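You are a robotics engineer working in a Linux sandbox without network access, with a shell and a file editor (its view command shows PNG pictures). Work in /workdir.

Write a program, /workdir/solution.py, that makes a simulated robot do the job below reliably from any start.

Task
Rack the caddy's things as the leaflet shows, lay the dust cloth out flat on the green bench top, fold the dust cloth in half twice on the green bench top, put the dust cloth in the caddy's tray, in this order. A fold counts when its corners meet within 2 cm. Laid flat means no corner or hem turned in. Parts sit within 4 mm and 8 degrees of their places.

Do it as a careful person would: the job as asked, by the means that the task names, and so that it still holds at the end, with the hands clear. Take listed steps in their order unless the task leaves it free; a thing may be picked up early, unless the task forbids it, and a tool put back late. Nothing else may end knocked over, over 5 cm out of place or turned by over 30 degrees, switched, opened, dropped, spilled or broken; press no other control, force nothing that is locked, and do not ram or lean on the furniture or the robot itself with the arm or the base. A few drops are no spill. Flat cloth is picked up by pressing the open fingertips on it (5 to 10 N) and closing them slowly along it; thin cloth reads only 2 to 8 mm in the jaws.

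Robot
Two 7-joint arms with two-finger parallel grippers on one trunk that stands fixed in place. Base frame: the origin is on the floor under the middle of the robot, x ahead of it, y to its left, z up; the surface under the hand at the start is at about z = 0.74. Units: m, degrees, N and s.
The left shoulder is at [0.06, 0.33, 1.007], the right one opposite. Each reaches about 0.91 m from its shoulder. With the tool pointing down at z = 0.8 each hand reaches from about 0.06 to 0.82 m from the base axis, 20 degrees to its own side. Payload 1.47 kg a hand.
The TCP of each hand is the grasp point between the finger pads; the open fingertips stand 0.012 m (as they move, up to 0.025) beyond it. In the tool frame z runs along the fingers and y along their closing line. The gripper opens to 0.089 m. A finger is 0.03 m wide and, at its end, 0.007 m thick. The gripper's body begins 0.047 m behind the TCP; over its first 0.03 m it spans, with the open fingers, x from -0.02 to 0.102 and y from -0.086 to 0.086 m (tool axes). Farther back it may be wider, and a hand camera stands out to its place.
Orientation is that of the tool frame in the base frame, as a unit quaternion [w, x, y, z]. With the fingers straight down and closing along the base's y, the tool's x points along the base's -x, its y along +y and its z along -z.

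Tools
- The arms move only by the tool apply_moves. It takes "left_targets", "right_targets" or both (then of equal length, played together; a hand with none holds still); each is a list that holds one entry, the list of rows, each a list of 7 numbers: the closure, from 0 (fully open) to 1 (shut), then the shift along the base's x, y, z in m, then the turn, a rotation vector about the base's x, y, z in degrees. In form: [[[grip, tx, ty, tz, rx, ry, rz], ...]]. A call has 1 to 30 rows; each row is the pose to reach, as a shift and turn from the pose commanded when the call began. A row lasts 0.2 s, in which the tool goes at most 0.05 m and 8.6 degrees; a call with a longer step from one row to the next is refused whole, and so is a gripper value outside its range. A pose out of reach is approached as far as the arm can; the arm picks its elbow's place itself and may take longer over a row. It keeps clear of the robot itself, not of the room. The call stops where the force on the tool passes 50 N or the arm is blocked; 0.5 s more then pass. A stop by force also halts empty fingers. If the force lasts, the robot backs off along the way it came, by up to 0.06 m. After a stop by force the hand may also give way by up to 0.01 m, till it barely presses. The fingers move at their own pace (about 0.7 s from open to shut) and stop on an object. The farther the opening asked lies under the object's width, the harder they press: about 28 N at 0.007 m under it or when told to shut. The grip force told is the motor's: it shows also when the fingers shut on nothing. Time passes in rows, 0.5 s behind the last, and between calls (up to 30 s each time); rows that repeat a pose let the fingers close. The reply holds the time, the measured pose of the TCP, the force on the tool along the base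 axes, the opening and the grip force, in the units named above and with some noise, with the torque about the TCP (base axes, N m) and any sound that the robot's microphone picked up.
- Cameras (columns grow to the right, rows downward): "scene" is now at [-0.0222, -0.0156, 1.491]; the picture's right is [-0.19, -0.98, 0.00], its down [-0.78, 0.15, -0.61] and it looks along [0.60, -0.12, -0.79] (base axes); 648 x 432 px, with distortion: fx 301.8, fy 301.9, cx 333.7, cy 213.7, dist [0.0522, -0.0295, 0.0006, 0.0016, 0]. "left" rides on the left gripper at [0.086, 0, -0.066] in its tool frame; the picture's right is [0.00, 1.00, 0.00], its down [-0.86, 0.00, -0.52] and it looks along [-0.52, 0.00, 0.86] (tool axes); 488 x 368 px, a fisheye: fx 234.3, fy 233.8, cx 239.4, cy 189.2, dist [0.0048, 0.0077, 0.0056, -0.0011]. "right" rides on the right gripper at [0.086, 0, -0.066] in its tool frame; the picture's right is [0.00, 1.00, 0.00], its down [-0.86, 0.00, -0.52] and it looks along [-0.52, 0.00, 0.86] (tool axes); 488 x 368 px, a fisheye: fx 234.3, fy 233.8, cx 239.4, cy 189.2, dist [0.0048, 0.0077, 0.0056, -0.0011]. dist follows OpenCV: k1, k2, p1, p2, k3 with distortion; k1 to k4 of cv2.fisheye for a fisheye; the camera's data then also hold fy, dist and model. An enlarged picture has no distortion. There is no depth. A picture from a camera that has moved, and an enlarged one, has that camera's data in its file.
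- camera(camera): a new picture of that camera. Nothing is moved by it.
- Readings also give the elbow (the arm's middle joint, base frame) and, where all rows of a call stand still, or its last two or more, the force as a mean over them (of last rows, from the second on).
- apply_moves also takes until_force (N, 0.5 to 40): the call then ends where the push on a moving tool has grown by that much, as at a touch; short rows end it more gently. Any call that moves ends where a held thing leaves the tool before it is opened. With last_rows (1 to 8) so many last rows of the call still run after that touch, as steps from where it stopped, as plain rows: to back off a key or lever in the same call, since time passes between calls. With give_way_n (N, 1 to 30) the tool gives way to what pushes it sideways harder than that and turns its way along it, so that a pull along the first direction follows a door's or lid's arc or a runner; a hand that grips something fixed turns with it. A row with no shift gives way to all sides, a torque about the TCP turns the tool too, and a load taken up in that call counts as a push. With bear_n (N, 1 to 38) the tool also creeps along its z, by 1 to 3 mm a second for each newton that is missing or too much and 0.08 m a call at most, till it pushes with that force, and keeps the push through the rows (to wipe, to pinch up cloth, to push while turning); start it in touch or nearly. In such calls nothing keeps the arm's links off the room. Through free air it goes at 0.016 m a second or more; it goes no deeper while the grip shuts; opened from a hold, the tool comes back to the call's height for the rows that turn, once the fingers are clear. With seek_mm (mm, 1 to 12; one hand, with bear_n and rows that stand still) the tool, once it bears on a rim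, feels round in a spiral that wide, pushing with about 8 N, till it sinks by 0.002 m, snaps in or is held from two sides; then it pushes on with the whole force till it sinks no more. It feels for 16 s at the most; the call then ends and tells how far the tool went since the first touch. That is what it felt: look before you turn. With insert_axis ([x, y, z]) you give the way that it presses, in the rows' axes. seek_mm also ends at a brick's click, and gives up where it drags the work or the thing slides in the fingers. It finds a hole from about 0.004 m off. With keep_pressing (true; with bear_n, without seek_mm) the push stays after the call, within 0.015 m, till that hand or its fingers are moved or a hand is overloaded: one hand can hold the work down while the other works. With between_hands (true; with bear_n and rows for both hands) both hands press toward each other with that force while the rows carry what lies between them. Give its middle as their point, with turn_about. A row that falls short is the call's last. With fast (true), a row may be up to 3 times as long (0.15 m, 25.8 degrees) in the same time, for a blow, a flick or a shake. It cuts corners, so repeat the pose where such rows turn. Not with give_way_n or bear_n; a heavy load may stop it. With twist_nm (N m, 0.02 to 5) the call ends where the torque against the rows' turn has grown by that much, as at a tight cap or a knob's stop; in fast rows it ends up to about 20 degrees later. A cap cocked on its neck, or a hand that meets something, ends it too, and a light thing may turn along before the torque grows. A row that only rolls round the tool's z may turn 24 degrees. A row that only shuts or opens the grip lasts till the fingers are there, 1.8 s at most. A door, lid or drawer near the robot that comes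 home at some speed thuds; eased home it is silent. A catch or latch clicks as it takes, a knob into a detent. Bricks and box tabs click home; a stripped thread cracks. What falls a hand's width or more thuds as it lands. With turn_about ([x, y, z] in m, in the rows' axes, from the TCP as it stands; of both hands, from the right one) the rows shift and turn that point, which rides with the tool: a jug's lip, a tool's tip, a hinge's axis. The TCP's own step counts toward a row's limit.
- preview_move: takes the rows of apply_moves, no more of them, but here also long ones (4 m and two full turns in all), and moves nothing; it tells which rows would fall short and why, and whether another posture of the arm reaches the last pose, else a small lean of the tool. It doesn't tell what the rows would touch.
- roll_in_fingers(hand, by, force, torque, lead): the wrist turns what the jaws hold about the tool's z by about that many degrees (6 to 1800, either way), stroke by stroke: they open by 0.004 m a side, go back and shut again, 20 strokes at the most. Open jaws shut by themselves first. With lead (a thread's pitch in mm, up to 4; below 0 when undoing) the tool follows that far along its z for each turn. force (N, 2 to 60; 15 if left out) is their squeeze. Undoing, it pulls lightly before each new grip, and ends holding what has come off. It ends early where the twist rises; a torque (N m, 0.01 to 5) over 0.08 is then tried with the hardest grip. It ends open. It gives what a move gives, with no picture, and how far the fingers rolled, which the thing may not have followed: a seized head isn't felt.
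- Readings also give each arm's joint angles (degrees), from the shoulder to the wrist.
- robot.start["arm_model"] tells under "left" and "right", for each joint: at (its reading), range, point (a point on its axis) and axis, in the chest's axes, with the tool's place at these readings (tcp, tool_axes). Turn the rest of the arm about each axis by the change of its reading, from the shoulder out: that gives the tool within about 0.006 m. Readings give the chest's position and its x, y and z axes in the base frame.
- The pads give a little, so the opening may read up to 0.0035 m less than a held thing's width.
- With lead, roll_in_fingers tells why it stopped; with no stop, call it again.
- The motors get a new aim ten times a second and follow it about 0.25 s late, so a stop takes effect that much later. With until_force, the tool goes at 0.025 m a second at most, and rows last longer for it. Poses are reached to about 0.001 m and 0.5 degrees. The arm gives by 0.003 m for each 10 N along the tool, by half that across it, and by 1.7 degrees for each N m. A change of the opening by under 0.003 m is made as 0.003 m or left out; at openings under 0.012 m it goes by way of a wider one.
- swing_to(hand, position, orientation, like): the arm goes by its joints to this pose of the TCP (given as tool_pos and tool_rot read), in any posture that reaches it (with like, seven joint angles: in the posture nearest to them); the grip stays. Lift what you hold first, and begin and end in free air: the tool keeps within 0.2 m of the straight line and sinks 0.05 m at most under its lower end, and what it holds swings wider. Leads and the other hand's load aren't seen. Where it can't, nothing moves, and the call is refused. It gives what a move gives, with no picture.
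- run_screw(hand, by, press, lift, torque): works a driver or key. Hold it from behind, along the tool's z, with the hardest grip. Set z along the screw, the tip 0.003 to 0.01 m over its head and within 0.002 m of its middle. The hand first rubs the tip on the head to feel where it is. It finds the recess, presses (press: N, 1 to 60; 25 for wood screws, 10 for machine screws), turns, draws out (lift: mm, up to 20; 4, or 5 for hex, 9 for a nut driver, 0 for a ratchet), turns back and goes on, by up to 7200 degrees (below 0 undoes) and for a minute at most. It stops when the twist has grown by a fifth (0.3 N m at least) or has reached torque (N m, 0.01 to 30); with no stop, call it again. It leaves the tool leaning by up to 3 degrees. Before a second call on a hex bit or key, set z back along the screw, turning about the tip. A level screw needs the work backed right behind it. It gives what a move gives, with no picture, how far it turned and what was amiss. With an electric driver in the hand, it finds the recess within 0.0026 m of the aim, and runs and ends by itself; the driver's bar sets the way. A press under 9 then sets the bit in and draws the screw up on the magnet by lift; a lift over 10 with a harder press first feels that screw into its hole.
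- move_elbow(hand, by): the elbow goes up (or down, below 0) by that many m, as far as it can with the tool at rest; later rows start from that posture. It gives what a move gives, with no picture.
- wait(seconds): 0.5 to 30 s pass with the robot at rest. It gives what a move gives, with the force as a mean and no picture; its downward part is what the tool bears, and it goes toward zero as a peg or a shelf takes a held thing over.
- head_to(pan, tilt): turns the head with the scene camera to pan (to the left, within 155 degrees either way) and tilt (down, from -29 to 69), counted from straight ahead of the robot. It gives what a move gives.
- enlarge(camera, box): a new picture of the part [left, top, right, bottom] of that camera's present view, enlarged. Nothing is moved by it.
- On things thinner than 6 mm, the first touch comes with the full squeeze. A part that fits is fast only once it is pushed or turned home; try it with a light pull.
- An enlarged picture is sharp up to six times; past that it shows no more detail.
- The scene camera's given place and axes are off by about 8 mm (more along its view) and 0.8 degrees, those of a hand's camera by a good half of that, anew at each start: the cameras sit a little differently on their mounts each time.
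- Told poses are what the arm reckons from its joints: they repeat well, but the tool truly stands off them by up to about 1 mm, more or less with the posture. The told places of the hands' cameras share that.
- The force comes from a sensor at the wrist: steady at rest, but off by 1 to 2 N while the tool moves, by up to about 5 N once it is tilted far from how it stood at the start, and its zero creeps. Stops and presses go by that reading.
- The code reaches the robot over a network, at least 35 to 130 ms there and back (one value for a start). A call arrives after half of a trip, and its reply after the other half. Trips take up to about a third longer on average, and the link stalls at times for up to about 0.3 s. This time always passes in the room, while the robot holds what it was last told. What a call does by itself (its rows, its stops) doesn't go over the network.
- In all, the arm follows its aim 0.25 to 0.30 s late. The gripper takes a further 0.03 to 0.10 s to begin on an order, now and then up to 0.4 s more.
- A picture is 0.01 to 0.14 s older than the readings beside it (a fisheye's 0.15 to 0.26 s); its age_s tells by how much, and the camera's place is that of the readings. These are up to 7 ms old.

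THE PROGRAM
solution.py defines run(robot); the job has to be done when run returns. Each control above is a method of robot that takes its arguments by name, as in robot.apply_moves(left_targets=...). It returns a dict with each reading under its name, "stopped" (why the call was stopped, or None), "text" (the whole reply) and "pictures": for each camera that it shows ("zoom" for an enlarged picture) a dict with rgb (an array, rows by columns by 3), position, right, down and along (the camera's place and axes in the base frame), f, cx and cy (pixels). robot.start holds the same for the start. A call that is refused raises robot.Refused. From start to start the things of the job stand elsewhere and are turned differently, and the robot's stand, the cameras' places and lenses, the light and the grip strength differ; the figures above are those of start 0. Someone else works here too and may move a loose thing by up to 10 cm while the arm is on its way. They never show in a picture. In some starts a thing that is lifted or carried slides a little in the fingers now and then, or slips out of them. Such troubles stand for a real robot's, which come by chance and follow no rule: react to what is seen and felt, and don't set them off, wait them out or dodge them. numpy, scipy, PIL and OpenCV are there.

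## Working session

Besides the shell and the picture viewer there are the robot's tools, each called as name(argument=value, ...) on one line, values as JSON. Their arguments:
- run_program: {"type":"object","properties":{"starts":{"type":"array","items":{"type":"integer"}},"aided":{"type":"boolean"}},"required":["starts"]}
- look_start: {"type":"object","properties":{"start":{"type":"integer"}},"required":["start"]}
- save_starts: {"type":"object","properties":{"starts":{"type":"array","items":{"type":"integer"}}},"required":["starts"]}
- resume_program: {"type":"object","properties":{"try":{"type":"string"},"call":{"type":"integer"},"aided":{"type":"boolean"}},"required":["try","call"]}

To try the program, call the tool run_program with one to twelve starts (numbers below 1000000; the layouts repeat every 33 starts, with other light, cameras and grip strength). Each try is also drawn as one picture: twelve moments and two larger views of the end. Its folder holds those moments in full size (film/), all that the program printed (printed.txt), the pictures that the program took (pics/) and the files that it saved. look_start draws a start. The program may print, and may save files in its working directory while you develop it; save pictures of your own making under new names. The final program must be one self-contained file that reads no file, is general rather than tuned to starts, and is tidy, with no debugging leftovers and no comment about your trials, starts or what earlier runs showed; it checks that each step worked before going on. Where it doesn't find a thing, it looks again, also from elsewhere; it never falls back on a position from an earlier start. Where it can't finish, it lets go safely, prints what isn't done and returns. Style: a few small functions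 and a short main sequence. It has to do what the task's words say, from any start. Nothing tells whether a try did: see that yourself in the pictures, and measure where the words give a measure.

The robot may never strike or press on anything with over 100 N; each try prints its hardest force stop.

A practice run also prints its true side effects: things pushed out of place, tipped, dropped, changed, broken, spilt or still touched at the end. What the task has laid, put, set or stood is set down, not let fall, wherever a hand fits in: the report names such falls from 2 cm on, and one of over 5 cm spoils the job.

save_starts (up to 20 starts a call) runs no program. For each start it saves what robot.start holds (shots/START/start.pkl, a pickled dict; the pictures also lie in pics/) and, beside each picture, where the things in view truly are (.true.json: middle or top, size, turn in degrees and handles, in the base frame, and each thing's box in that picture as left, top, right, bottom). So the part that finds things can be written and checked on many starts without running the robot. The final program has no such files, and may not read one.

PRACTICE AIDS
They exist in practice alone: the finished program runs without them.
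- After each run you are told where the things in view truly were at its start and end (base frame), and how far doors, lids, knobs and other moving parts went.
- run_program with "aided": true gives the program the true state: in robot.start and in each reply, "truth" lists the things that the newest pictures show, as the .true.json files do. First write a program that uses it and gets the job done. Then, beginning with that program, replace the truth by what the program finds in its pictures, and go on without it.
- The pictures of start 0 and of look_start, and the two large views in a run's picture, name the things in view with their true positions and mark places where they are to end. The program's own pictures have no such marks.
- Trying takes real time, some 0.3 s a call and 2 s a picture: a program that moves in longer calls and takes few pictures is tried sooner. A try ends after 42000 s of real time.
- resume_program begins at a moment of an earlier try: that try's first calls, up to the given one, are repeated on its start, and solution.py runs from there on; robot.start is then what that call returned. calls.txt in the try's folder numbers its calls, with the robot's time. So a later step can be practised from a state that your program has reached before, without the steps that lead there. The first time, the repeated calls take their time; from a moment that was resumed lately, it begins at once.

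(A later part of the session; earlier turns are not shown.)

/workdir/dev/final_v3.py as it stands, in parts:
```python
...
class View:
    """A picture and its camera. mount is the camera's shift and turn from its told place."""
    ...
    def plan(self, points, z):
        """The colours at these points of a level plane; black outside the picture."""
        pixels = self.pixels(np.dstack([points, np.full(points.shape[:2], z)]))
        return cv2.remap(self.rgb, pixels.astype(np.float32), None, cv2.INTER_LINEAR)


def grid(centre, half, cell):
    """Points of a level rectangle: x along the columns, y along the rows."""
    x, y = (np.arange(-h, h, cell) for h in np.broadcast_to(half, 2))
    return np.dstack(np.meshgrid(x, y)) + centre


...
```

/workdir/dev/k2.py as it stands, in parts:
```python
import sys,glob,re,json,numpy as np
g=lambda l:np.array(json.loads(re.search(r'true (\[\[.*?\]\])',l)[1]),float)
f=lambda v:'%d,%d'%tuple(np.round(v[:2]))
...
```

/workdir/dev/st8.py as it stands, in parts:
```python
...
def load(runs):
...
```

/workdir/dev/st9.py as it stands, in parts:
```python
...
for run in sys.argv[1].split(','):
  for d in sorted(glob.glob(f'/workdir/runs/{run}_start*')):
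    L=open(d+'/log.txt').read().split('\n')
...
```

```bash
cd /workdir/dev; for f in m_034.py m_036.py m_029.py; do echo == $f; cut -c1-160 $f | head -40; done; grep -n -A3 'rise = \|fall = \|for share\|keys' f_cloth_02[345].py | grep '((0' | cut -c1-190
```

```text
== m_034.py

STARTS=[264+k for k in (0,3,5,7,9,12,16,18,21,25,27,30)]
K=STARTS.index(START) if START in STARTS else 0
ARCH=K%2; VARIANT='BH'[ARCH]
def look(rig,tag):
    rig.call('enlarge',camera='scene',box=[100,100,548,400]); _corners(rig,'K '+tag)
def fold_again(rig, zone, strip):
    way = strip[2]
    see_strip(rig, zone); _corners(rig,'K strip')
    grip_hem(rig, "left", hem_hold("left", zone, placed((0, FLAP - CLOTH / 2), strip)[1])); look(rig,'grip')
    near, far = rig.pose("left"), rig.pose("right").but(lean_x=0, lean_y=0)

    def mirrored(xy, spring):
        return placed(turned(xy - strip[:2], -way) * (1, -1) + spring, strip)

    near_goal = Pose(*mirrored(near.xy, (0.006, 0.005)), BENCH_Z + 0.016, 270 + 2 * way, *min(near.lean_x, 38) * unit(2 * way), 0)
    far_goal = Pose(*mirrored(far.xy, (0, -0.004)), BENCH_Z + 0.016, far.yaw - 180, width=0)

    def pair(share, z, turn):
        left, right = (Pose(*np.add(a, share * np.subtract(b, a))).but(z=BENCH_Z + z, yaw=a.yaw + turn * (b.yaw - a.yaw))
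                       for a, b in ((near, near_goal), (far, far_goal)))
        slack = np.sin(np.pi * turn)
        return {"left": left, "right": in_reach("right", right.moved(-0.012 * slack * unit(way), -0.015 * slack * (share > 0.2)))}

    keys=(((0.02, 0.025, 0.08), (0.1, 0.06, 0.3), (0.25, 0.1, 0.45), (0.5, 0.115, 0.5),(0.6, 0.11, 0.7), (0.75, 0.09, 0.9), (0.9, 0.05, 1), (0.97, 0.026, 1), (1
          ((0.02, 0.025, 0.08), (0.1, 0.065, 0.3), (0.25, 0.11, 0.45), (0.5, 0.13, 0.5),(0.6, 0.125, 0.7), (0.75, 0.103, 0.9), (0.9, 0.06, 1), (0.97, 0.03, 1), 
    for a,b in ((0,3),(3,4),(4,6),(6,7),(7,9)):
        follow(rig, [pair(*key) for key in keys[a:b]], step=0.02, roll=True); look(rig,f's{keys[b-1][0]}')
    check_cloth_held(rig, SIDE)
    free_crease(rig, "right"); look(rig,'crease')
    free_hem(rig, "left", -unit(way)); look(rig,'free')
_gh=grip_hem
def grip_hem(rig,hand,hold):
    if hand=='right': _corners(rig,'K pushed')
    _gh(rig,hand,hold)
    if hand=='right': look(rig,'grip2')
_cc=check_cloth_held
def check_cloth_held(rig,hands):
    who=sys._getframe(1).f_code.co_name
    if who=='lay_packet': rig.view('right'); _tray(rig,'K laid')
== m_036.py

STARTS=[429+k for k in (0,5,11,12,13,14,15,20,22,26,29,32)]
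K=STARTS.index(START) if START in STARTS else 0
DRAW_AT=(0,0.055)[K%2]; VARIANT='PQ'[K%2]
def look(rig,tag):
    rig.call('enlarge',camera='scene',box=[100,100,548,400]); _corners(rig,'K '+tag)
_fo=follow
def follow(rig,pairs,**k):
    if sys._getframe(1).f_code.co_name!='fold_again': return _fo(rig,pairs,**k)
    if len(pairs)==4: _fo(rig,pairs,**k); look(rig,'s0.5')
    else: _fo(rig,pairs[:3],**k); look(rig,'s0.9'); _fo(rig,pairs[3:],**k); look(rig,'s1')
_gh=grip_hem
def grip_hem(rig,hand,hold):
    _corners(rig,'K pushed' if hand=='right' else 'K strip')
    _gh(rig,hand,hold); look(rig,'grip2' if hand=='right' else 'grip')
_fh=free_hem
def free_hem(rig,*a): look(rig,'crease'); _fh(rig,*a); look(rig,'free')
_cc=check_cloth_held
def check_cloth_held(rig,hands):
    who=sys._getframe(1).f_code.co_name
    if who=='lay_packet': rig.view('right'); _tray(rig,'K laid')
    if who=='lift_packet': look(rig,'lifted')
    _cc(rig,hands)
== m_029.py

STARTS=[58,79,84,21,60,63,64,71,73,74,75,76]
K=STARTS.index(START) if START in STARTS else int(os.environ.get('K',0))
ARCH,REL=K%2,K//2%2
VARIANT=f'{"AB"[ARCH]}{REL}'
def fold_again(rig, zone, strip):
    way = strip[2]
    see_strip(rig, zone)
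    grip_hem(rig, "left", zone, placed((0, FLAP - CLOTH / 2), strip)[1])
    near, far = rig.pose("left"), rig.pose("right").but(lean_x=0, lean_y=0)

    def mirrored(xy, spring):
        return placed(turned(xy - strip[:2], -way) * (1, -1) + spring, strip)

    near_goal = Pose(*mirrored(near.xy, (0.006, 0.001)), BENCH_Z + 0.016, 270 + 2 * way, *min(near.lean_x, 38) * unit(2 * way), 0)
    far_goal = Pose(*mirrored(far.xy, (0, -0.006)), BENCH_Z + 0.016, far.yaw - 180, width=0)

    def between(start, goal, share, z, turn):
        pose = Pose(*np.add(start, share * np.subtract(goal, start)))
        return pose.but(z=BENCH_Z + z, yaw=start.yaw + turn * (goal.yaw - start.yaw))

    arch = ((0.02, 0.025, 0.08), (0.1, 0.06, 0.3), (0.25, 0.1, 0.45)) + (
        ((0.5, 0.12, 0.5), (0.75, 0.088, 0.58), (0.9, 0.048, 0.75), (0.97, 0.024, 0.95), (1, 0.016, 1)),
        ((0.5, 0.115, 0.5), (0.6, 0.11, 0.7), (0.75, 0.09, 0.9), (0.9, 0.05, 1), (0.97, 0.026, 1), (1, 0.016, 1)))[ARCH]
    for part in (arch[:4], arch[4:]):
        rig.move({"left": [between(near, near_goal, *key) for key in part],
                  "right": [in_reach("right", between(far, far_goal, *key).moved(-0.012 * np.sin(np.pi * key[2]) * unit(way), -0.015 * np.sin(np.pi * key[2]) * 
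    peek(rig,(zone.edge+.08,zone.y+.07),.13)
    check_cloth_held(rig, SIDE)
    free_crease(rig, "right")
    free_hem(rig, "left", -unit(way))

_lay=lay_packet
def lay_packet(rig, caddy):
    if not REL: return _lay(rig,caddy)
    yaw = min(wrap(caddy[2] + np.array([0, 90, 180]), bearing("right", caddy[:2])), key=lambda yaw: abs(yaw - bearing("right", caddy[:2]) + 25))

    def pose(x, y, z, lean):
        return in_reach("right", Pose(*placed((x, y + CLOTH / 4 - INSET), np.r_[caddy[:2], yaw]), TRAY_Z + z, yaw + 90, *lean * unit(yaw), 0))
```

```bash
cd /workdir; ls runs/008_start1 runs/012_start*/ | head -30; d=$(ls -d runs/012_* | head -1); awk '/^def fold2/,/^def run/' $d/solution.py | cut -c1-200 | head -30; for d in runs/008_* ; do tail -n 5 $d/log.txt 2>/dev/null | cut -c1-260; echo; done | head -50
```

```text
runs/008_start1:
calls.txt
film
film.png
log.txt
pics
printed.txt
solution.py

runs/012_start10/:
calls.txt
film
film.png
log.txt
pics
printed.txt
solution.py

runs/012_start14/:
calls.txt
film
film.png
log.txt
pics
printed.txt
solution.py

runs/012_start19/:
calls.txt
film
def fold2(g,c,tries,release):
    m,a,n,la,ln=sides(outline(g,0.746),unit(90)); print('strip',m.round(3),round(heading(a),1),round(la,3),round(ln,3))
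    goto(g,right=tip_pose('right',m,0.745,heading(n),tries[0][0]))
    for w,force,n_ in tries:
        p=tip_pose('right',m,0.745,heading(n),w); got=squeeze(g,p,force,n_)
        g.move(right=P(g.at('right'),dz=0.02),step=0.01); print('PINCH2',w,force,n_,got,g.now['right_gripper_width']); g.zoom([*m,0.76],0.11)
        if 0.0031<g.now['right_gripper_width']<0.0075: break
        g.move(right=P(g.at('right'),dz=-0.018),step=0.01); unpinch(g,'right',w)
    else: raise Abort('no two layers')
    lay1(g,-a,0.17-w/2,m-a*(0.01-w/2),release,w/2)
    if release=='stay': return a
    C=look(g,c,'fold2'); print('RESULT fold2',spreadof(C),g.thing('dust cloth')['lies_open']); return a
def lay1(g,d,hang,end,release,ridge,drag=0.04):
    h='right'; p0=g.at(h); t=tip(p0)[:2]; s0=end-d*(hang+drag)
    K=lambda xy,z: reach(h,[*xy,0.74+z],p0[3])
    g.move(right=K(t,hang+0.025),step=0.02,turn=6);g.log('up',[h]); g.zoom([*t,0.83],0.14)
    g.move(right=[K(s0+d*s,z) for s,z in[(0,hang+0.015),(0.04,hang-0.02),(hang+drag-0.03,0.035),(hang+drag,0.012)]],step=0.02,turn=6); g.zoom([*end,0.76],0.09); g.cloth('down')
    if release=='stay':
        g.move(right=P(g.at(h),w=OPEN),hold=4); g.zoom([*end,0.76],0.09); C=g.cloth('stay'); print('RESULT fold2',spreadof(C)); return
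    g.move(right=P(g.at(h),w=0.03),hold=1)
    g.move(right=[P(g.at(h),dz=0.008),P(g.at(h),dxy=d*release,dz=0.012),P(g.at(h),dxy=d*release,dz=0.06)],step=0.012); g.zoom([*end,0.76],0.09)
def nose(N,a,n,tilt,w):
    t=np.radians(tilt); z=np.r_[a*np.sin(t),-np.cos(t)]; y=np.r_[a*np.cos(t),np.sin(t)]; c=np.array(N)+y*w/2-z*tipz(w)
    return pose(c,c[2],heading(n),a*tilt,w)
def carry(g,c,a,kind,**k):
    h='right'
    if kind=='again':
        e=tip(g.at(h))[:2]; g.move(right=[P(g.at(h),dz=-0.008),P(g.at(h),dz=-0.008,w=0.04),P(g.at(h),dz=0.004,w=0)],hold=1); hang=0.14
    else:
        m,a,n,la,ln=sides(outline(g,0.75),a); print('packet',m.round(3),round(heading(a),1),round(la,3),round(ln,3)); e=m-a*la/2; hang=0.15
up t=110.3 l:[0.635, 0.3229, 0.935] [-10.0, -0.0, 0.0] F[0.2, 0.4, -0.6] w0.0024 g5.0 
up cloth [[0.728, 0.28, 0.762], [0.476, 0.46, 0.745], [0.556, 0.231, 0.745], [0.645, 0.299, 0.788]] 0.937 0.29 {}
down t=114.6 l:[0.6614, 0.4432, 0.7778] [-10.0, -5.0, -30.0] F[-1.4, -0.4, 9.9] w0.0024 g4.8 
down cloth [[0.723, 0.271, 0.741], [0.496, 0.465, 0.745], [0.54, 0.243, 0.745], [0.68, 0.312, 0.778]] 0.794 0.36 {}
fold2 cloth [[0.733, 0.305, 0.741], [0.499, 0.49, 0.745], [0.549, 0.269, 0.745], [0.688, 0.343, 0.777]] 0.789 0.37 {}

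up t=115.4 l:[0.5797, -0.2902, 0.9213] [-130.0, -18.0, -70.0] F[-0.1, 6.8, 0.3] w0.0 g21.4 
up cloth [[0.622, -0.087, 0.741], [0.704, -0.346, 0.741], [0.408, -0.252, 0.741], [0.724, -0.331, 0.744]] 0.778 0.4 {}
down t=122.8 l:[0.4997, -0.2209, 0.7647] [-130.0, -21.0, -66.0] F[1.2, 5.5, 5.9] w0.0 g21.4 
down cloth [[0.62, -0.086, 0.741], [0.698, -0.345, 0.741], [0.403, -0.237, 0.741], [0.72, -0.331, 0.744]] 0.778 0.4 {}
fold2 cloth [[0.619, -0.07, 0.741], [0.656, -0.344, 0.741], [0.375, -0.2, 0.738], [0.678, -0.333, 0.746]] 0.773 0.41 {}

up t=118.1 l:[0.4778, 0.297, 0.9362] [-17.0, 0.0, -0.0] F[-0.1, 0.0, -0.2] w0.0023 g26.1 
up cloth [[0.633, 0.362, 0.745], [0.477, 0.366, 0.764], [0.473, 0.29, 0.764], [0.526, 0.224, 0.745]] 0.946 0.21 {}
down t=122.3 l:[0.5175, 0.4121, 0.7777] [-18.0, -8.0, -29.0] F[-2.6, -3.4, 15.6] w0.0019 g26.2 
down cloth [[0.622, 0.369, 0.745], [0.46, 0.353, 0.745], [0.473, 0.279, 0.745], [0.527, 0.224, 0.745]] 0.799 0.25 {}
fold2 cloth [[0.628, 0.398, 0.745], [0.465, 0.393, 0.745], [0.471, 0.313, 0.745], [0.522, 0.259, 0.745]] 0.798 0.25 {}

fold1 cloth [[0.551, 0.327, 0.743], [0.414, 0.133, 0.741], [0.522, 0.264, 0.741], [0.511, 0.392, 0.741]] 0.773 0.43 {}
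bear t=118.1 r:[0.5897, 0.3154, 0.7706] [69.0, 13.0, 32.0] F[-1.1, -1.3, 5.4] w0.0279 g0.6 
shut t=125.2 r:[0.5907, 0.3182, 0.7717] [69.0, 13.0, 32.0] F[-1.4, -1.7, 7.2] w0.0035 g9.7 
over cloth [[0.558, 0.322, 0.743], [0.414, 0.133, 0.741], [0.521, 0.262, 0.741], [0.523, 0.389, 0.741]] 0.776 0.41 {}
fold2 cloth [[0.56, 0.323, 0.744], [0.414, 0.133, 0.741], [0.522, 0.262, 0.741], [0.52, 0.39, 0.741]] 0.775 0.43 {}

fold1 cloth [[0.666, 0.459, 0.747], [0.65, 0.481, 0.755], [0.563, 0.235, 0.768], [0.593, 0.245, 0.749]] 0.792 0.29 {}
bear t=105.7 r:[0.6902, 0.3079, 0.8734] [-30.0, 32.0, 64.0] F[-0.2, 0.2, 0.3] w0.0296 g0.0 
shut t=106.9 r:[0.6896, 0.3085, 0.8733] [-29.0, 32.0, 64.0] F[-0.2, 0.1, 0.3] w0.0095 g0.2 
over cloth [[0.666, 0.459, 0.747], [0.65, 0.481, 0.755], [0.563, 0.235, 0.768], [0.593, 0.245, 0.749]] 0.792 0.29 {}
fold2 cloth [[0.666, 0.459, 0.747], [0.65, 0.481, 0.755], [0.563, 0.235, 0.768], [0.593, 0.245, 0.749]] 0.792 0.29 {}

up t=104.9 l:[0.5289, 0.2902, 0.9355] [-7.0, 0.0, -0.0] F[0.0, -0.2, -0.3] w0.0028 g7.0 
up cloth [[0.66, 0.376, 0.745], [0.463, 0.313, 0.777], [0.529, 0.286, 0.747], [0.641, 0.17, 0.745]] 0.931 0.25 {}
down t=109.4 l:[0.5482, 0.4116, 0.7763] [-7.0, -3.0, -30.0] F[-1.3, -0.5, 9.8] w0.0028 g7.4 
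down cloth [[0.629, 0.399, 0.745], [0.455, 0.288, 0.768], [0.535, 0.275, 0.745], [0.622, 0.201, 0.745]] 0.792 0.27 {}
fold2 cloth [[0.63, 0.428, 0.745], [0.448, 0.328, 0.769], [0.527, 0.31, 0.745], [0.611, 0.232, 0.745]] 0.792 0.28 {}
```

```bash
cd /workdir; for d in runs/012_* runs/014_* runs/015_*; do echo $d $(grep -hE 'PINCH2|RESULT fold' $d/log.txt | cut -c1-60 | tr '\n' ';'); done | cut -c1-330; d=$(ls -d runs/015_* | head -1); awk '/^def by_hem/,/^def run/' $d/solution.py | cut -c1-200 | head -24
```

```text
runs/012_start10 RESULT fold1 10 8;PINCH2 0.089 10 3 0.0032 0.0032;RESULT fold2 35 0.28;
runs/012_start14 RESULT fold1 9 10;PINCH2 0.089 5 12 0.0068 0.006;RESULT fold2 29 0.27;
runs/012_start19 RESULT fold1 8 7;PINCH2 0.085 4 3 0.0036 0.0036;RESULT fold2 17;
runs/012_start21 RESULT fold1 8 7;PINCH2 0.089 7 12 0.0043 0.0043;RESULT fold2 24 0.26;
runs/012_start28 RESULT fold1 23 24;PINCH2 0.089 14 12 0.004 0.004;RESULT fold2 60 0.28;
runs/012_start6 RESULT fold1 10 12;PINCH2 0.089 7 3 0.0077 0.0044;RESULT fold2 20 0.27;
runs/014_start10 RESULT fold1 10 12;PINCH2 0.06 7 8 [0.0024, 0.006];RESULT fold2 172 0.27 [[-22, 39, -7], [-30, 30, -7], [-30, 2;PINCH2 0.06 7 8 [0.0056, 0.0036];
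runs/014_start14 RESULT fold1 10 9;PINCH2 0.06 7 8 [0.0024, 0.006];RESULT fold2 175 0.27 [[-27, 31, -7], [-32, 23, -6], [-21, 4;PINCH2 0.075 7 8 [0.006, 0.008];
runs/014_start19 RESULT fold1 9 10;PINCH2 0.085 7 3 [0.004, 0.004];RESULT fold2 28 0.28 [[3, 8, -1], [5, 11, 1], [-12, -11, -1];PINCH2 0.065 7 8 [0.0072, 0.004];
runs/014_start21 RESULT fold1 11 8;PINCH2 0.06 7 8 [0.0023, 0.0049];RESULT fold2 171 0.28 [[-31, 29, -8], [-37, 22, -7], [-24, 3;PINCH2 0.065 7 8 [0.0041, 0.0043];
runs/014_start28 RESULT fold1 24 24;PINCH2 0.05 7 8 [0.0, 0.0128];RESULT fold2 169 0.25 [[-44, 70, -16], [-50, 48, -15], [32, ;PINCH2 0.065 7 8 [0.0059, 0.004];
runs/014_start6 RESULT fold1 8 10;PINCH2 0.06 7 8 [0.0036, 0.0036];RESULT fold2 39 0.28 [[1, 6, -9], [-6, -1, -7], [-4, 16, 3],;PINCH2 0.065 7 8 [0.0095, 0.0044];
runs/015_start1 RESULT fold1 11 10;RESULT fold2 17 0.27 [[3, 6, -4], [-4, -1, -3], [-2, 6, 1], ;
runs/015_start10 RESULT fold1 71 23;RESULT fold2 230 0.31 [[9, 40, -8], [-4, 19, -7], [22, 84, 9;
runs/015_start12 RESULT fold1 16 25;PINCH2 0.085 7 3 [0.0035, 0.0045];RESULT fold2 34 0.25 [[12, 15, 4], [-20, 5, -6], [5, -11, -6;PINCH2 0.065 7 8 [0.0035, 0.0045];
runs/015_start14 RESULT fold1 18 19;PINCH2 0.085 7 3 [0.0036, 0.0052];RESULT fold2 14 0.25 [[6, 1, 6], [-4, 0, 4], [-7, -4, -6], [;PINCH2 0.065 7 8 [0.0036, 0.012];
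runs/015_start15 RESULT fold1 9 11;PINCH2 0.085 7 3 [0.0043, 0.0043];RESULT fold2 39 0.26 [[16, 4, 7], [-23, 6, -3], [0, -8, -3],;PINCH2 0.065 7 8 [0.0043, 0.004];
runs/015_start19 RESULT fold1 6 5;RESULT fold2 16 0.26 [[-4, 5, 1], [2, -2, 3], [4, -9, -2], [;
runs/015_start20 RESULT fold1 11 12;RESULT fold2 40 0.25 [[-8, -12, 0], [9, -13, 1], [1, 26, 0],;
runs/015_start21 RESULT fold1 11 10;RESULT fold2 87 0.27 [[-14, 9, -6], [-20, 1, -6], [-9, 30, -;
runs/015_start24 RESULT fold1 21 19;RESULT fold2 53 0.28 [[1, -9, -1], [-4, -28, 0], [3, 25, -1];
runs/015_start28 RESULT fold1 12 13;RESULT fold2 22 0.27 [[-14, 0, -1], [7, -7, 1], [5, -7, -1],;
runs/015_start5 RESULT fold1 23 22;
runs/015_start6 RESULT fold1 40 4;RESULT fold2 192 0.31 [[-7, 36, -1], [-11, 34, 0], [4, 62, -;
def by_hem(g,c,q,side,pin=0.04,w=0.065,low=0.010,stroke=0.05,drag=0.04):
    m,a,e,la,ln=sides(outline(g,0.75),unit(90)); print('packet',m.round(3),round(heading(a),1),round(la,3),round(ln,3))
    d,n,L,W=(a,e,la,ln) if side=='open' else (-e,-a,ln,la)
    at=m+d*(L/2-pin)+n*(q-W/2); hang=L-pin; end=at+(np.array([0,c[1]-m[1]]) if side=='open' else 0); s0=end-d*(hang+drag)
    p=tip_pose('right',at+d*w/2,0.745,heading(n),w); goto(g,right=p); print('GRIP',side,q,squeeze(g,p,7,8,-d)); yaw=p[3]
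    K=lambda xy,z,w=0: reach('right',[*xy,0.74+z],yaw,w=w); top=np.hypot(hang,W-q)*0.5+hang*0.5
    g.move(right=[P(g.at('right'),dz=0.015),K(at-d*0.07,0.09),K(at-d*0.11,top+0.03)],step=0.02,turn=6); g.zoom([*m,0.83],0.14)
    g.move(right=[K(s0+d*s,z) for s,z in[(0,top+0.015),(0.04,hang-0.02),(hang+drag-0.03,0.035),(hang+drag,low)]],step=0.02,turn=6); g.cloth('down'); g.zoom([*(end-d*0.04),0.75],0.10)
    g.move(right=[K(end+d*0.03,low,0.06),K(end+d*0.03,low,0.06),K(end+d*(0.03+stroke),low,0.06),K(end+d*(0.03+stroke),0.08,0.06)],step=0.012,gstep=0.02)
    return report(g,c,'carry')
def mid_edge(g,c,x0,w=0.089):
    m,a,n,la,ln=sides(outline(g,0.746),unit(90)); print('strip',m.round(3),round(heading(a),1),round(la,3),round(ln,3))
    p=tip_pose('right',m,0.745,heading(n),w); goto(g,right=p); print('GRIP mid',squeeze(g,p,7,8)); hang=0.17-w/2; y=m[1]
    K=lambda x,z,yaw=90,w=0: reach('right',[x,y,0.74+z],yaw,w=w)
    g.move(right=[K(m[0],hang+0.04,p[3]),K(x0-0.015,hang+0.04),K(x0-0.015,0.04)],step=0.025,turn=6,hold=2); g.zoom([x0,y,0.74],0.12)
    g.move(right=[K(x0+0.03,0.03),K(x0+0.18,0.012)],step=0.015); g.cloth('down')
    g.move(right=[K(x0+0.18,0.012,w=0.03),K(x0+0.18,0.02,w=0.03),K(x0+0.22,0.024,w=0.03),K(x0+0.22,0.09,w=0.03)],step=0.012)
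    return report(g,c,'fold2')
V={6:('A',0.085,[('open',0.085),('open',0.05)]),10:('A',0.055,[('open',0.05),('hem',0.085)]),21:('A',0.07,[('hem',0.085),('open',0.085)]),
   1:('A',0.085,[('open',0.065),('hem',0.06)]),5:('A',0.07,[('hem',0.06),('open',0.065)]),24:('A',0.055,[('open',0.085),('open',0.04)]),
   14:('B',),12:('B',),15:('B',),19:('E',),20:('E',),28:('E',)}
def run(robot):
```

```bash
cd /workdir; cat > dev/l.py <<'E'
import cv2,numpy as np,glob,sys,json
rows=[]
for s in sys.argv[2].split(','):
    P=[p for p in sorted(glob.glob(f'/workdir/runs/{sys.argv[1]}_start{s}/pics/*_zoom.png')) if json.load(open(p[:-3]+'json'))['position'][2]>1.4]
    P=P[-8:-2]; print([p.split('/')[-1] for p in P])
    im=cv2.imread(P[-1]); h=cv2.cvtColor(im,cv2.COLOR_BGR2HSV)
    m=cv2.morphologyEx(((h[...,0]>8)&(h[...,0]<22)&(h[...,1]>185)&(h[...,2]>120)).astype(np.uint8),cv2.MORPH_OPEN,np.ones((7,7)))
    n,l,st,c=cv2.connectedComponentsWithStats(m); c=c[1+st[1:,4].argmax()]
    T=[cv2.resize(cv2.getRectSubPix(cv2.imread(p),(230,190),(c[0]+25,c[1]-10)),(460,380),interpolation=cv2.INTER_CUBIC) for p in P]
    rows+=[np.hstack(T[:3]),np.hstack(T[3:])]
cv2.imwrite('/tmp/a.png',np.vstack(rows))
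E
dev/py l.py 036 434; grep -h -A1 '^strip' runs/036_start4[34]*/log.txt | grep top | sed 's/.*top/top/' | head -5
```

```text
['245_zoom.png', '247_zoom.png', '249_zoom.png', '251_zoom.png', '254_zoom.png', '258_zoom.png']
top 0.769 open 0.51 spread 346
top 0.768 open 0.5 spread 344
top 0.768 open 0.51 spread 348
top 0.768 open 0.51 spread 346
top 0.768 open 0.51 spread 343
```

View /tmp/a.png

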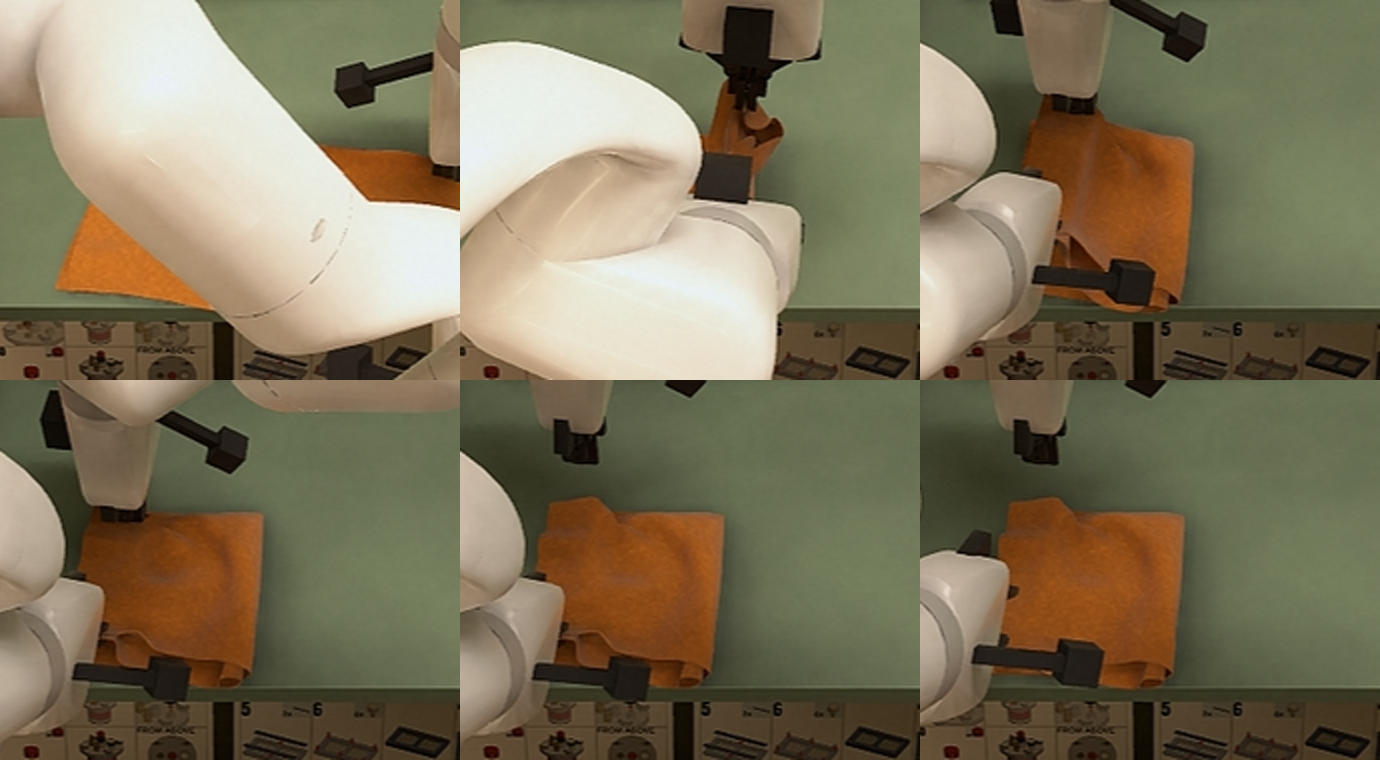

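```bash
cd /workdir; cat > dev/sa.py <<'E'
"""sa.py RUNS [-v]: y (and x) of c0,c2,c3 from c1 at each stage, and the changes between stages"""
import sys,glob,re,json,numpy as np
np.set_printoptions(suppress=True,precision=1,linewidth=200)
g=lambda l:np.array(json.loads(re.search(r'true (\[\[.*?\]\])',l)[1]),float)
sp=lambda C:max(np.linalg.norm(a-b) for a in C for b in C)
R=[]
for run in sys.argv[1].split(','):
  for d in sorted(glob.glob(f'/workdir/runs/{run}_start*')):
    L=open(d+'/log.txt').read().split('\n')
    if not any(l.startswith('INTRAY') for l in L): print('no tray',d); continue
    r=dict(s=run+'/'+d.split('start')[1],v=L[0][8:])
    last=lambda tag:g([l for l in L[:L.index(tag)] if ' true [[' in l][-1])
    r['F']=last('FOLD2'); r['P']=last('PUSHED')
    I=g([l for l in L if l.startswith('INTRAY')][0]); n=0
    rot=lambda C:np.c_[-C[:,1],C[:,0],C[:,2]]
    while not I[1,0]<0<I[1,1] and n<4: I=rot(I); n+=1
    r['I']=I
    for l in L:
      m=re.match(r'\s*K (\w+)|(HOME)',l)
      if m and 'true' in l:
        C=g(l); k=m[1] or 'H'
        if k in('laid','H'):
          for _ in range(n): C=rot(C)
        r[k]=C
    R.append(r)
ST=['F','P','grip2','lifted','laid','I']
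rel=lambda C:(C[[0,2,3]]-C[1])
if '-v' in sys.argv:
  for r in sorted(R,key=lambda r:r['v']): print(r['s'],r['v'],' | '.join(k+' '+' '.join('%d,%d'%tuple(p[:2]) for p in rel(r[k])) for k in ('F','P','I')),'=%.0f %.0f'%(sp(r['F']),sp(r['H'])))
for v in sorted({r['v'] for r in R}) if '-a' not in sys.argv else [None]:
  Q=[r for r in R if v in(None,r['v']) and ('-a' not in sys.argv or sp(r['F'])<26)]
  print('variant',v,len(Q),'spread F %.1f H %.1f'%tuple(np.mean([[sp(r['F']),sp(r['H'])] for r in Q],0)))
  prev=None
  for k in ST:
    q=[r for r in Q if k in r]
    if not q: continue
    A=np.array([rel(r[k]) for r in q]); s=f'  {k:6} y {A[...,1].mean(0)} sd {A[...,1].std(0)} x {A[...,0].mean(0)} sd {A[...,0].std(0)}'
    if prev:
      D=np.array([rel(r[k])-rel(r[prev]) for r in q if prev in r]); s+=f' dy {D[...,1].mean(0)} sd {D[...,1].std(0)}'
    print(s); prev=k
E
dev/py sa.py 044,045 -a; dev/py sa.py 034,036,037 -a; dev/py sa.py 036
```

```text
variant None 22 spread F 13.9 H 15.8
  F      y [9.5 5.2 8.9] sd [1.6 5.8 4.9] x [2.5 3.8 5.2] sd [1.1 5.5 5.4]
  P      y [9.7 6.2 9.9] sd [1.7 6.1 5.1] x [2.3 3.1 3.2] sd [0.8 5.4 5.2] dy [0.1 1.  1. ] sd [0.5 2.3 1.3]
  grip2  y [ 9.6  7.7 10.5] sd [1.7 7.3 5.6] x [1.4 2.4 2.1] sd [1.9 4.2 4.4] dy [-0.1  1.5  0.6] sd [0.8 2.2 1.6]
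  lifted y [ 9.7  7.9 10.6] sd [1.4 7.2 5.8] x [-0.6  1.5  3.1] sd [1.1 1.4 2. ] dy [0.1 0.1 0.1] sd [0.9 0.7 0.7]
  laid   y [ 9.9  7.9 10.2] sd [2.1 7.2 5.5] x [-2.9  1.2  2.7] sd [3.6 1.2 1.7] dy [ 0.2  0.  -0.5] sd [1.6 0.8 0.9]
  I      y [10.1  8.5 11.7] sd [2.  6.6 6.4] x [-0.6  2.7  3.2] sd [1.3 5.4 5.1] dy [0.3 0.6 1.5] sd [1.4 2.1 2.4]
variant None 35 spread F 13.8 H 15.2
  F      y [9.6 2.5 6.1] sd [1.2 4.7 4.3] x [ 2.6 -2.2  5.6] sd [1.2 3.4 3.5]
  P      y [9.7 3.7 7.5] sd [1.2 5.7 4.6] x [ 2.3 -2.5  4.4] sd [1.2 3.1 3.3] dy [0.1 1.2 1.5] sd [0.7 2.  1.8]
  grip2  y [9.8 7.5 9.9] sd [1.2 5.8 5.2] x [ 2.  -0.9  3. ] sd [1.6 2.6 2.8] dy [0.1 3.8 2.3] sd [0.8 1.5 1.4]
  lifted y [ 9.9  7.4 10. ] sd [1.3 5.8 4.9] x [-0.4  0.6  3. ] sd [1.1 1.1 1.5] dy [ 0.1 -0.   0.1] sd [0.6 0.6 0.6]
  laid   y [10.5  7.3  9.5] sd [2.1 5.9 4.9] x [-2.1  0.5  3. ] sd [3.  1.  1.7] dy [ 0.7 -0.1 -0.5] sd [1.7 0.7 0.8]
  I      y [10.3  7.3 10.4] sd [2.1 5.7 5.5] x [-0.7 -0.5  5. ] sd [1.7 2.6 4.2] dy [-0.2  0.   0.9] sd [1.4 1.6 1.8]
variant P 6 spread F 12.7 H 16.7
  F      y [9.5 2.8 6.7] sd [1.  1.1 3.1] x [ 2.5 -2.   5.7] sd [0.8 2.7 3.8]
  P      y [10.3  4.   8.5] sd [1.1 1.8 3.3] x [ 2.2 -2.2  4.3] sd [0.7 2.5 3.8] dy [0.8 1.2 1.8] sd [0.4 1.1 0.7]
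  grip2  y [10.   8.  11.5] sd [0.8 3.2 4. ] x [ 3.  -1.   2.7] sd [0.8 1.9 3. ] dy [-0.3  4.   3. ] sd [0.5 2.  1.5]
  lifted y [10.2  8.3 11.8] sd [1.1 3.  3.6] x [0.2 0.5 2.2] sd [0.4 1.  1.2] dy [0.2 0.3 0.3] sd [0.4 0.5 0.7]
  laid   y [11.5  8.2 11.8] sd [1.5 2.9 3.5] x [-0.2  0.7  2. ] sd [0.4 0.9 1. ] dy [ 1.3 -0.2  0. ] sd [0.7 0.4 0.6]
  I      y [11.   8.  12.5] sd [2.2 3.4 5.3] x [-1.7 -0.3  4.2] sd [1.4 2.1 4.5] dy [-0.5 -0.2  0.7] sd [1.7 2.5 2.4]
variant Q 6 spread F 14.4 H 18.3
  F      y [10.   7.3  9.5] sd [1.  4.4 2.9] x [ 2.3 -0.7  6.2] sd [1.4 2.9 3.6]
  P      y [10.2  9.  11.2] sd [1.5 5.4 2.4] x [ 2.8 -0.8  5.3] sd [1.2 2.5 3.1] dy [0.2 1.7 1.7] sd [0.7 2.1 1.1]
  grip2  y [10.5 13.  13.5] sd [1.3 4.7 2.9] x [3.  0.2 4. ] sd [1.5 2.  3.1] dy [0.3 4.  2.3] sd [0.5 0.8 1.4]
  lifted y [10.2 12.7 13.5] sd [1.1 4.7 2.9] x [0.2 0.7 2.7] sd [0.7 0.9 0.9] dy [-0.3 -0.3  0. ] sd [0.5 0.5 0.6]
  laid   y [11.7 12.8 13.2] sd [1.4 5.  2.9] x [0.  0.5 2.5] sd [0.  0.8 1.3] dy [ 1.5  0.2 -0.3] sd [1.6 0.7 0.7]
  I      y [11.8 12.2 14.2] sd [2.5 4.8 2.4] x [-1.5 -0.8  4.8] sd [1.  2.4 4.1] dy [ 0.2 -0.7  1. ] sd [1.6 1.1 1.8]
```

```bash
cd /workdir; cat > dev/l.py <<'E'
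import cv2,numpy as np,glob,sys,json
rows=[]
for s in sys.argv[2].split(','):
    P=sorted(glob.glob(f'/workdir/runs/{sys.argv[1]}_start{s}/pics/*_left.png'))
    Z=[p for p in sorted(glob.glob(f'/workdir/runs/{sys.argv[1]}_start{s}/pics/*_zoom.png'))]
    P=[p for p in P if json.load(open(p[:-3]+'json'))['position'][2]<0.93]
    print([p.split('/')[-1] for p in P])
    rows.append(np.hstack([cv2.imread(p) for p in P[-3:]]))
cv2.imwrite('/tmp/a.png',np.vstack(rows))
E
dev/py l.py 044 509,516
```

```text
['233_left.png', '236_left.png']
['243_left.png', '247_left.png']
```

View /tmp/a.png

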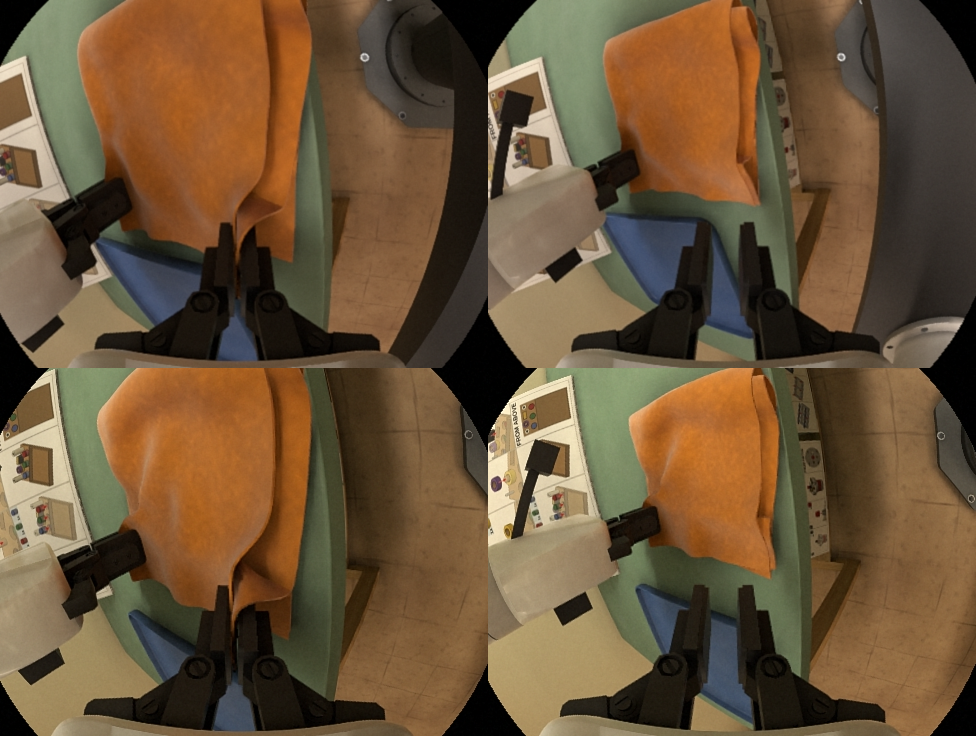

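```bash
cd /workdir; cat > dev/l.py <<'E'
import sys,glob,re,json,numpy as np
np.set_printoptions(suppress=True,precision=2,linewidth=200)
g=lambda l:np.array(json.loads(re.search(r'true (\[\[.*?\]\])',l)[1]),float)
for runs in ('034,035,036','044,045'):
  A=[];K={}
  for run in runs.split(','):
    for d in sorted(glob.glob(f'/workdir/runs/{run}_start*')):
      L=open(d+'/log.txt').read().split('\n')
      if 'FOLD2' not in L or d[-3:] in('546','548'): continue
      y=float([l for l in L if l.startswith('zone')][0].split()[2])*1000
      last=lambda tag:g([l for l in L[:L.index(tag)] if ' true [[' in l][-1])-[0,y,0]
      b=[k for k,l in enumerate(L) if l.startswith('strip')][0]; S=g([l for l in L[b:] if ' true [[' in l][0])-[0,y,0]
      I=g([l for l in L if l.startswith('INTRAY')][0])
      for _ in range(4):
        if I[1,0]<0<I[1,1]: break
        I=np.c_[-I[:,1],I[:,0],I[:,2]]
      A.append([S,last('FOLD2'),I])
      for l in L:
        m=re.match(r'\s*K (s[0-9.]+|grip|crease|free) ',l)
        if m: K.setdefault(m[1],[]).append((g(l)-[0,y,0]-S)[:2,:2].mean(0))
  A=np.array(A); S,F,I=A[:,0],A[:,1],A[:,2]
  print(runs,len(A),'abs F y sd',F[...,1].std(0),'x sd',F[...,0].std(0))
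  for k,v in K.items(): print('  bottom shift at',k,len(v),np.mean(v,0),np.std(v,0))
  X=dict(left=S[:,:2,1].mean(1),right=S[:,2:,1].mean(1),slide=(F-S)[:,:2,1].mean(1))
  print('  corr',np.corrcoef(list(X.values())).round(2).tolist())
  for name,Y in(('F c2',F[:,2,1]-F[:,1,1]),('F c3',F[:,3,1]-F[:,1,1]),('I c2',I[:,2,1]-I[:,1,1]),('I c3',I[:,3,1]-I[:,1,1])):
    s=f'  {name} sd {Y.std():.1f}'
    for n,cols in(('left',[X['left']]),('left+right',[X['left'],X['right']]),('c0 at F',[F[:,0,1]]),('c0F+right',[F[:,0,1],X['right']])):
      M=np.c_[np.array(cols).T,np.ones(len(Y))]; c=np.linalg.lstsq(M,Y,rcond=None)[0]; s+=f' | {n} {c[:-1]} -> {(Y-M@c).std():.1f}'
    print(s)
E
dev/py l.py
```

```text
034,035,036 36 abs F y sd [3.4  3.55 3.2  2.33] x sd [3.18 2.72 3.66 4.03]
  bottom shift at grip 24 [-0.38 -0.48] [0.41 0.42]
  bottom shift at s0.25 12 [ 0.08 -0.21] [0.28 0.52]
  bottom shift at s0.5 24 [ 0.   -0.19] [0.46 0.88]
  bottom shift at s0.75 12 [0.25 0.25] [0.43 1.09]
  bottom shift at s0.9 24 [0.12 0.15] [0.54 1.11]
  bottom shift at s1 24 [0.46 2.56] [1.35 2.32]
  bottom shift at crease 24 [-2.56  2.54] [1.94 2.38]
  bottom shift at free 24 [-2.58  2.79] [1.8  2.44]
  corr [[1.0, 0.88, 0.02], [0.88, 1.0, 0.03], [0.02, 0.03, 1.0]]
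  F c2 sd 4.5 | left [-0.55] -> 4.4 | left+right [ 0.66 -1.41] -> 4.2 | c0 at F [-0.83] -> 3.5 | c0F+right [-0.82 -0.04] -> 3.5
  F c3 sd 3.9 | left [-1.47] -> 2.9 | left+right [-1.08 -0.45] -> 2.8 | c0 at F [-0.88] -> 2.5 | c0F+right [-0.69 -0.77] -> 2.2
  I c2 sd 6.2 | left [-0.32] -> 6.1 | left+right [ 0.9  -1.42] -> 6.0 | c0 at F [-1.15] -> 4.8 | c0F+right [-1.31  0.63] -> 4.7
  I c3 sd 4.9 | left [-1.62] -> 4.0 | left+right [-1.83  0.23] -> 4.0 | c0 at F [-1.03] -> 3.4 | c0F+right [-0.9  -0.55] -> 3.3
044,045 22 abs F y sd [3.26 3.22 4.64 4.  ] x sd [2.83 2.49 5.18 4.87]
  bottom shift at grip 22 [-0.48 -0.61] [0.38 0.67]
  bottom shift at s1 22 [0.41 2.14] [1.27 2.09]
  bottom shift at free 22 [0.82 3.16] [1.6  2.23]
  corr [[1.0, 0.85, 0.42], [0.85, 1.0, 0.6], [0.42, 0.6, 1.0]]
  F c2 sd 5.8 | left [-1.47] -> 5.4 | left+right [-2.13  0.75] -> 5.4 | c0 at F [-0.71] -> 5.3 | c0F+right [-1.09  0.97] -> 5.3
  F c3 sd 4.9 | left [-1.83] -> 4.1 | left+right [-1.34 -0.56] -> 4.1 | c0 at F [-0.61] -> 4.5 | c0F+right [ 0.15 -1.92] -> 4.2
  I c2 sd 6.6 | left [-2.13] -> 5.8 | left+right [-2.3   0.19] -> 5.8 | c0 at F [-1.07] -> 5.6 | c0F+right [-1.38  0.79] -> 5.6
  I c3 sd 6.4 | left [-2.54] -> 5.2 | left+right [-1.97 -0.65] -> 5.2 | c0 at F [-0.81] -> 5.9 | c0F+right [ 0.27 -2.74] -> 5.4
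```

```bash
cd /workdir; sed -n 1,60p dev/src/b_vision.py; cat runs/036_start434/pics/254_zoom.json; ls runs/036_start434/pics | tail -32 | grep png | tr '\n' ' '
```

```text
# ------------------------------------------------------------------- vision

BENCH_COLOUR = np.array([105, 120, 85], np.float32)  # all pictures are balanced to this


class View:
    """A picture and its camera. mount is the camera's shift and turn from its told place."""

    def __init__(self, picture, mount):
        self.picture, self.mount = picture, mount
        self.rgb = picture["rgb"].astype(np.float32) + 1
        self.axes = np.array([picture["right"], picture["down"], picture["along"]])
        self.position = np.array(picture["position"])

    def pixels(self, points, mount=None):
        mount = self.mount if mount is None else mount
        local = ((points - self.position) @ self.axes.T - mount[:3]) @ Rotation.from_rotvec(mount[3:]).as_matrix()
        flat = local[..., :2] / np.maximum(local[..., 2:], 1e-3)
        radius = np.linalg.norm(flat, axis=-1, keepdims=True) + 1e-9
        model, k = self.picture.get("model"), self.picture.get("dist")
        if model == "fisheye":
            angle = np.arctan(radius)
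            flat = flat * angle / radius * np.polyval([*k[::-1], 1], angle ** 2)
        elif model == "radial":
            square, skew = np.minimum(radius ** 2, 2.5), np.array([k[3], k[2]])
            flat = flat * (np.polyval([k[4], k[1], k[0], 1], square) + 2 * (flat @ skew)[..., None]) + square * skew
        focus = [self.picture["f"], self.picture.get("fy", self.picture["f"])]
        return flat * focus + [self.picture["cx"], self.picture["cy"]]

    def plan(self, points, z):
        """The colours at these points of a level plane; black outside the picture."""
        pixels = self.pixels(np.dstack([points, np.full(points.shape[:2], z)]))
        return cv2.remap(self.rgb, pixels.astype(np.float32), None, cv2.INTER_LINEAR)


def grid(centre, half, cell):
    """Points of a level rectangle: x along the columns, y along the rows."""
    x, y = (np.arange(-h, h, cell) for h in np.broadcast_to(half, 2))
    return np.dstack(np.meshgrid(x, y)) + centre


def chroma(rgb):
    rgb = np.log(np.maximum(rgb, 1.0))
    return rgb[..., ::2] - rgb[..., 1:2]


def likeness(rgb, colour, spread):
    return np.exp(-0.5 * (distance(chroma(rgb), chroma(np.array(colour, float))) / spread) ** 2)


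def bench_colour(view):
    """The commonest of the greener colours on the plane of the bench."""
    rgb = view.plan(grid((0.7, 0), (0.3, 0.55), 0.008), BENCH_Z).reshape(-1, 3)
    rgb = rgb[rgb.min(axis=1) > 20]
    greenness = -chroma(rgb).max(axis=1)
    return np.median(rgb[greenness > np.percentile(greenness, 98) - 0.09], axis=0)


{"position": [-0.0183, 0.0001, 1.4941], "right": [0.0017, -1.0, 0.0], "down": [-0.7661, -0.0013, -0.6428], "along": [0.6428, 0.0011, -0.7661], "f": 504.4, "cx": 338.6, "cy": 166.2, "age_s": 0.035}264_zoom.png 265_right.png 266_zoom.png 268_right.png 271_zoom.png 278_zoom.png 284_zoom.png 286_zoom.png 288_right.png 292_right.png 297_zoom.png 298_right.png 299_zoom.png 302_right.png 310_right.png 313_scene.png 
```

```bash
cd /workdir; cat > dev/pv.py <<'E'
"""pv.py RUN starts: plan of the packet on the bench, with the strip's outline (white) and the true corners"""
import cv2,numpy as np,glob,sys,json,re
exec(open('/workdir/dev/final_v3.py').read())
g=lambda l:np.array(json.loads(re.search(r'true (\[\[.*?\]\])',l)[1]),float)
T=[]
for s in sys.argv[2].split(','):
    d=f'/workdir/runs/{sys.argv[1]}_start{s}'; L=open(d+'/log.txt').read().split('\n')
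    z=[l for l in L if l.startswith('zone')][0].split(); y,x0=float(z[2]),float(z[4])
    mount=np.array(re.search(r'\[(.*)\]',[l for l in L if l.startswith('mount')][0])[1].split(),float)/1000
    b=[k for k,l in enumerate(L) if l.startswith('strip')][0]; S=g([l for l in L[b:] if ' true [[' in l][0])
    F=g([l for l in L[:L.index('FOLD2')] if ' true [[' in l][-1])
    for p in sorted(glob.glob(d+'/pics/*_zoom.png')):
        J=json.load(open(p[:-3]+'json'))
        if J['f']>550 and cv2.imread(p).shape[1]<600: keep=globals().setdefault('KK',{}).setdefault(s,[]); keep.append((p,J))
    p,J=KK[s][-2]; J['rgb']=cv2.imread(p)
    pts=grid((x0+.085,y+.095),(.115,.125),.0006)
    im=np.ascontiguousarray(np.clip(View(J,mount).plan(pts,.744),0,255).astype(np.uint8).transpose(1,0,2)[::-1,::-1])
    px=lambda q:(int((y*1000+220-q[1])/.6),int((200-q[0])/.6))
    for k in range(4): cv2.circle(im,px(F[k]),2,[(0,0,0),(255,0,0),(255,255,255),(0,255,0)][k],-1)
    u=(S[3,:2]-S[0,:2]); u/=np.linalg.norm(u); n=np.array([-u[1],u[0]]); m=(S[0,:2]+S[3,:2])/2
    cv2.polylines(im,[np.array([px(q) for q in (S[0,:2],S[0,:2]+166*n,m+166*n,m)])],True,(255,255,255),1)
    T.append(cv2.putText(im,s,(4,22),0,.7,(255,255,255),2))
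while len(T)%3: T.append(T[0]*0)
cv2.imwrite('/tmp/a.png',np.vstack([np.hstack(T[k:k+3]) for k in range(0,len(T),3)]))
E
dev/py pv.py 035 407,409,411,402,413,398
```

```text
(no output)
```

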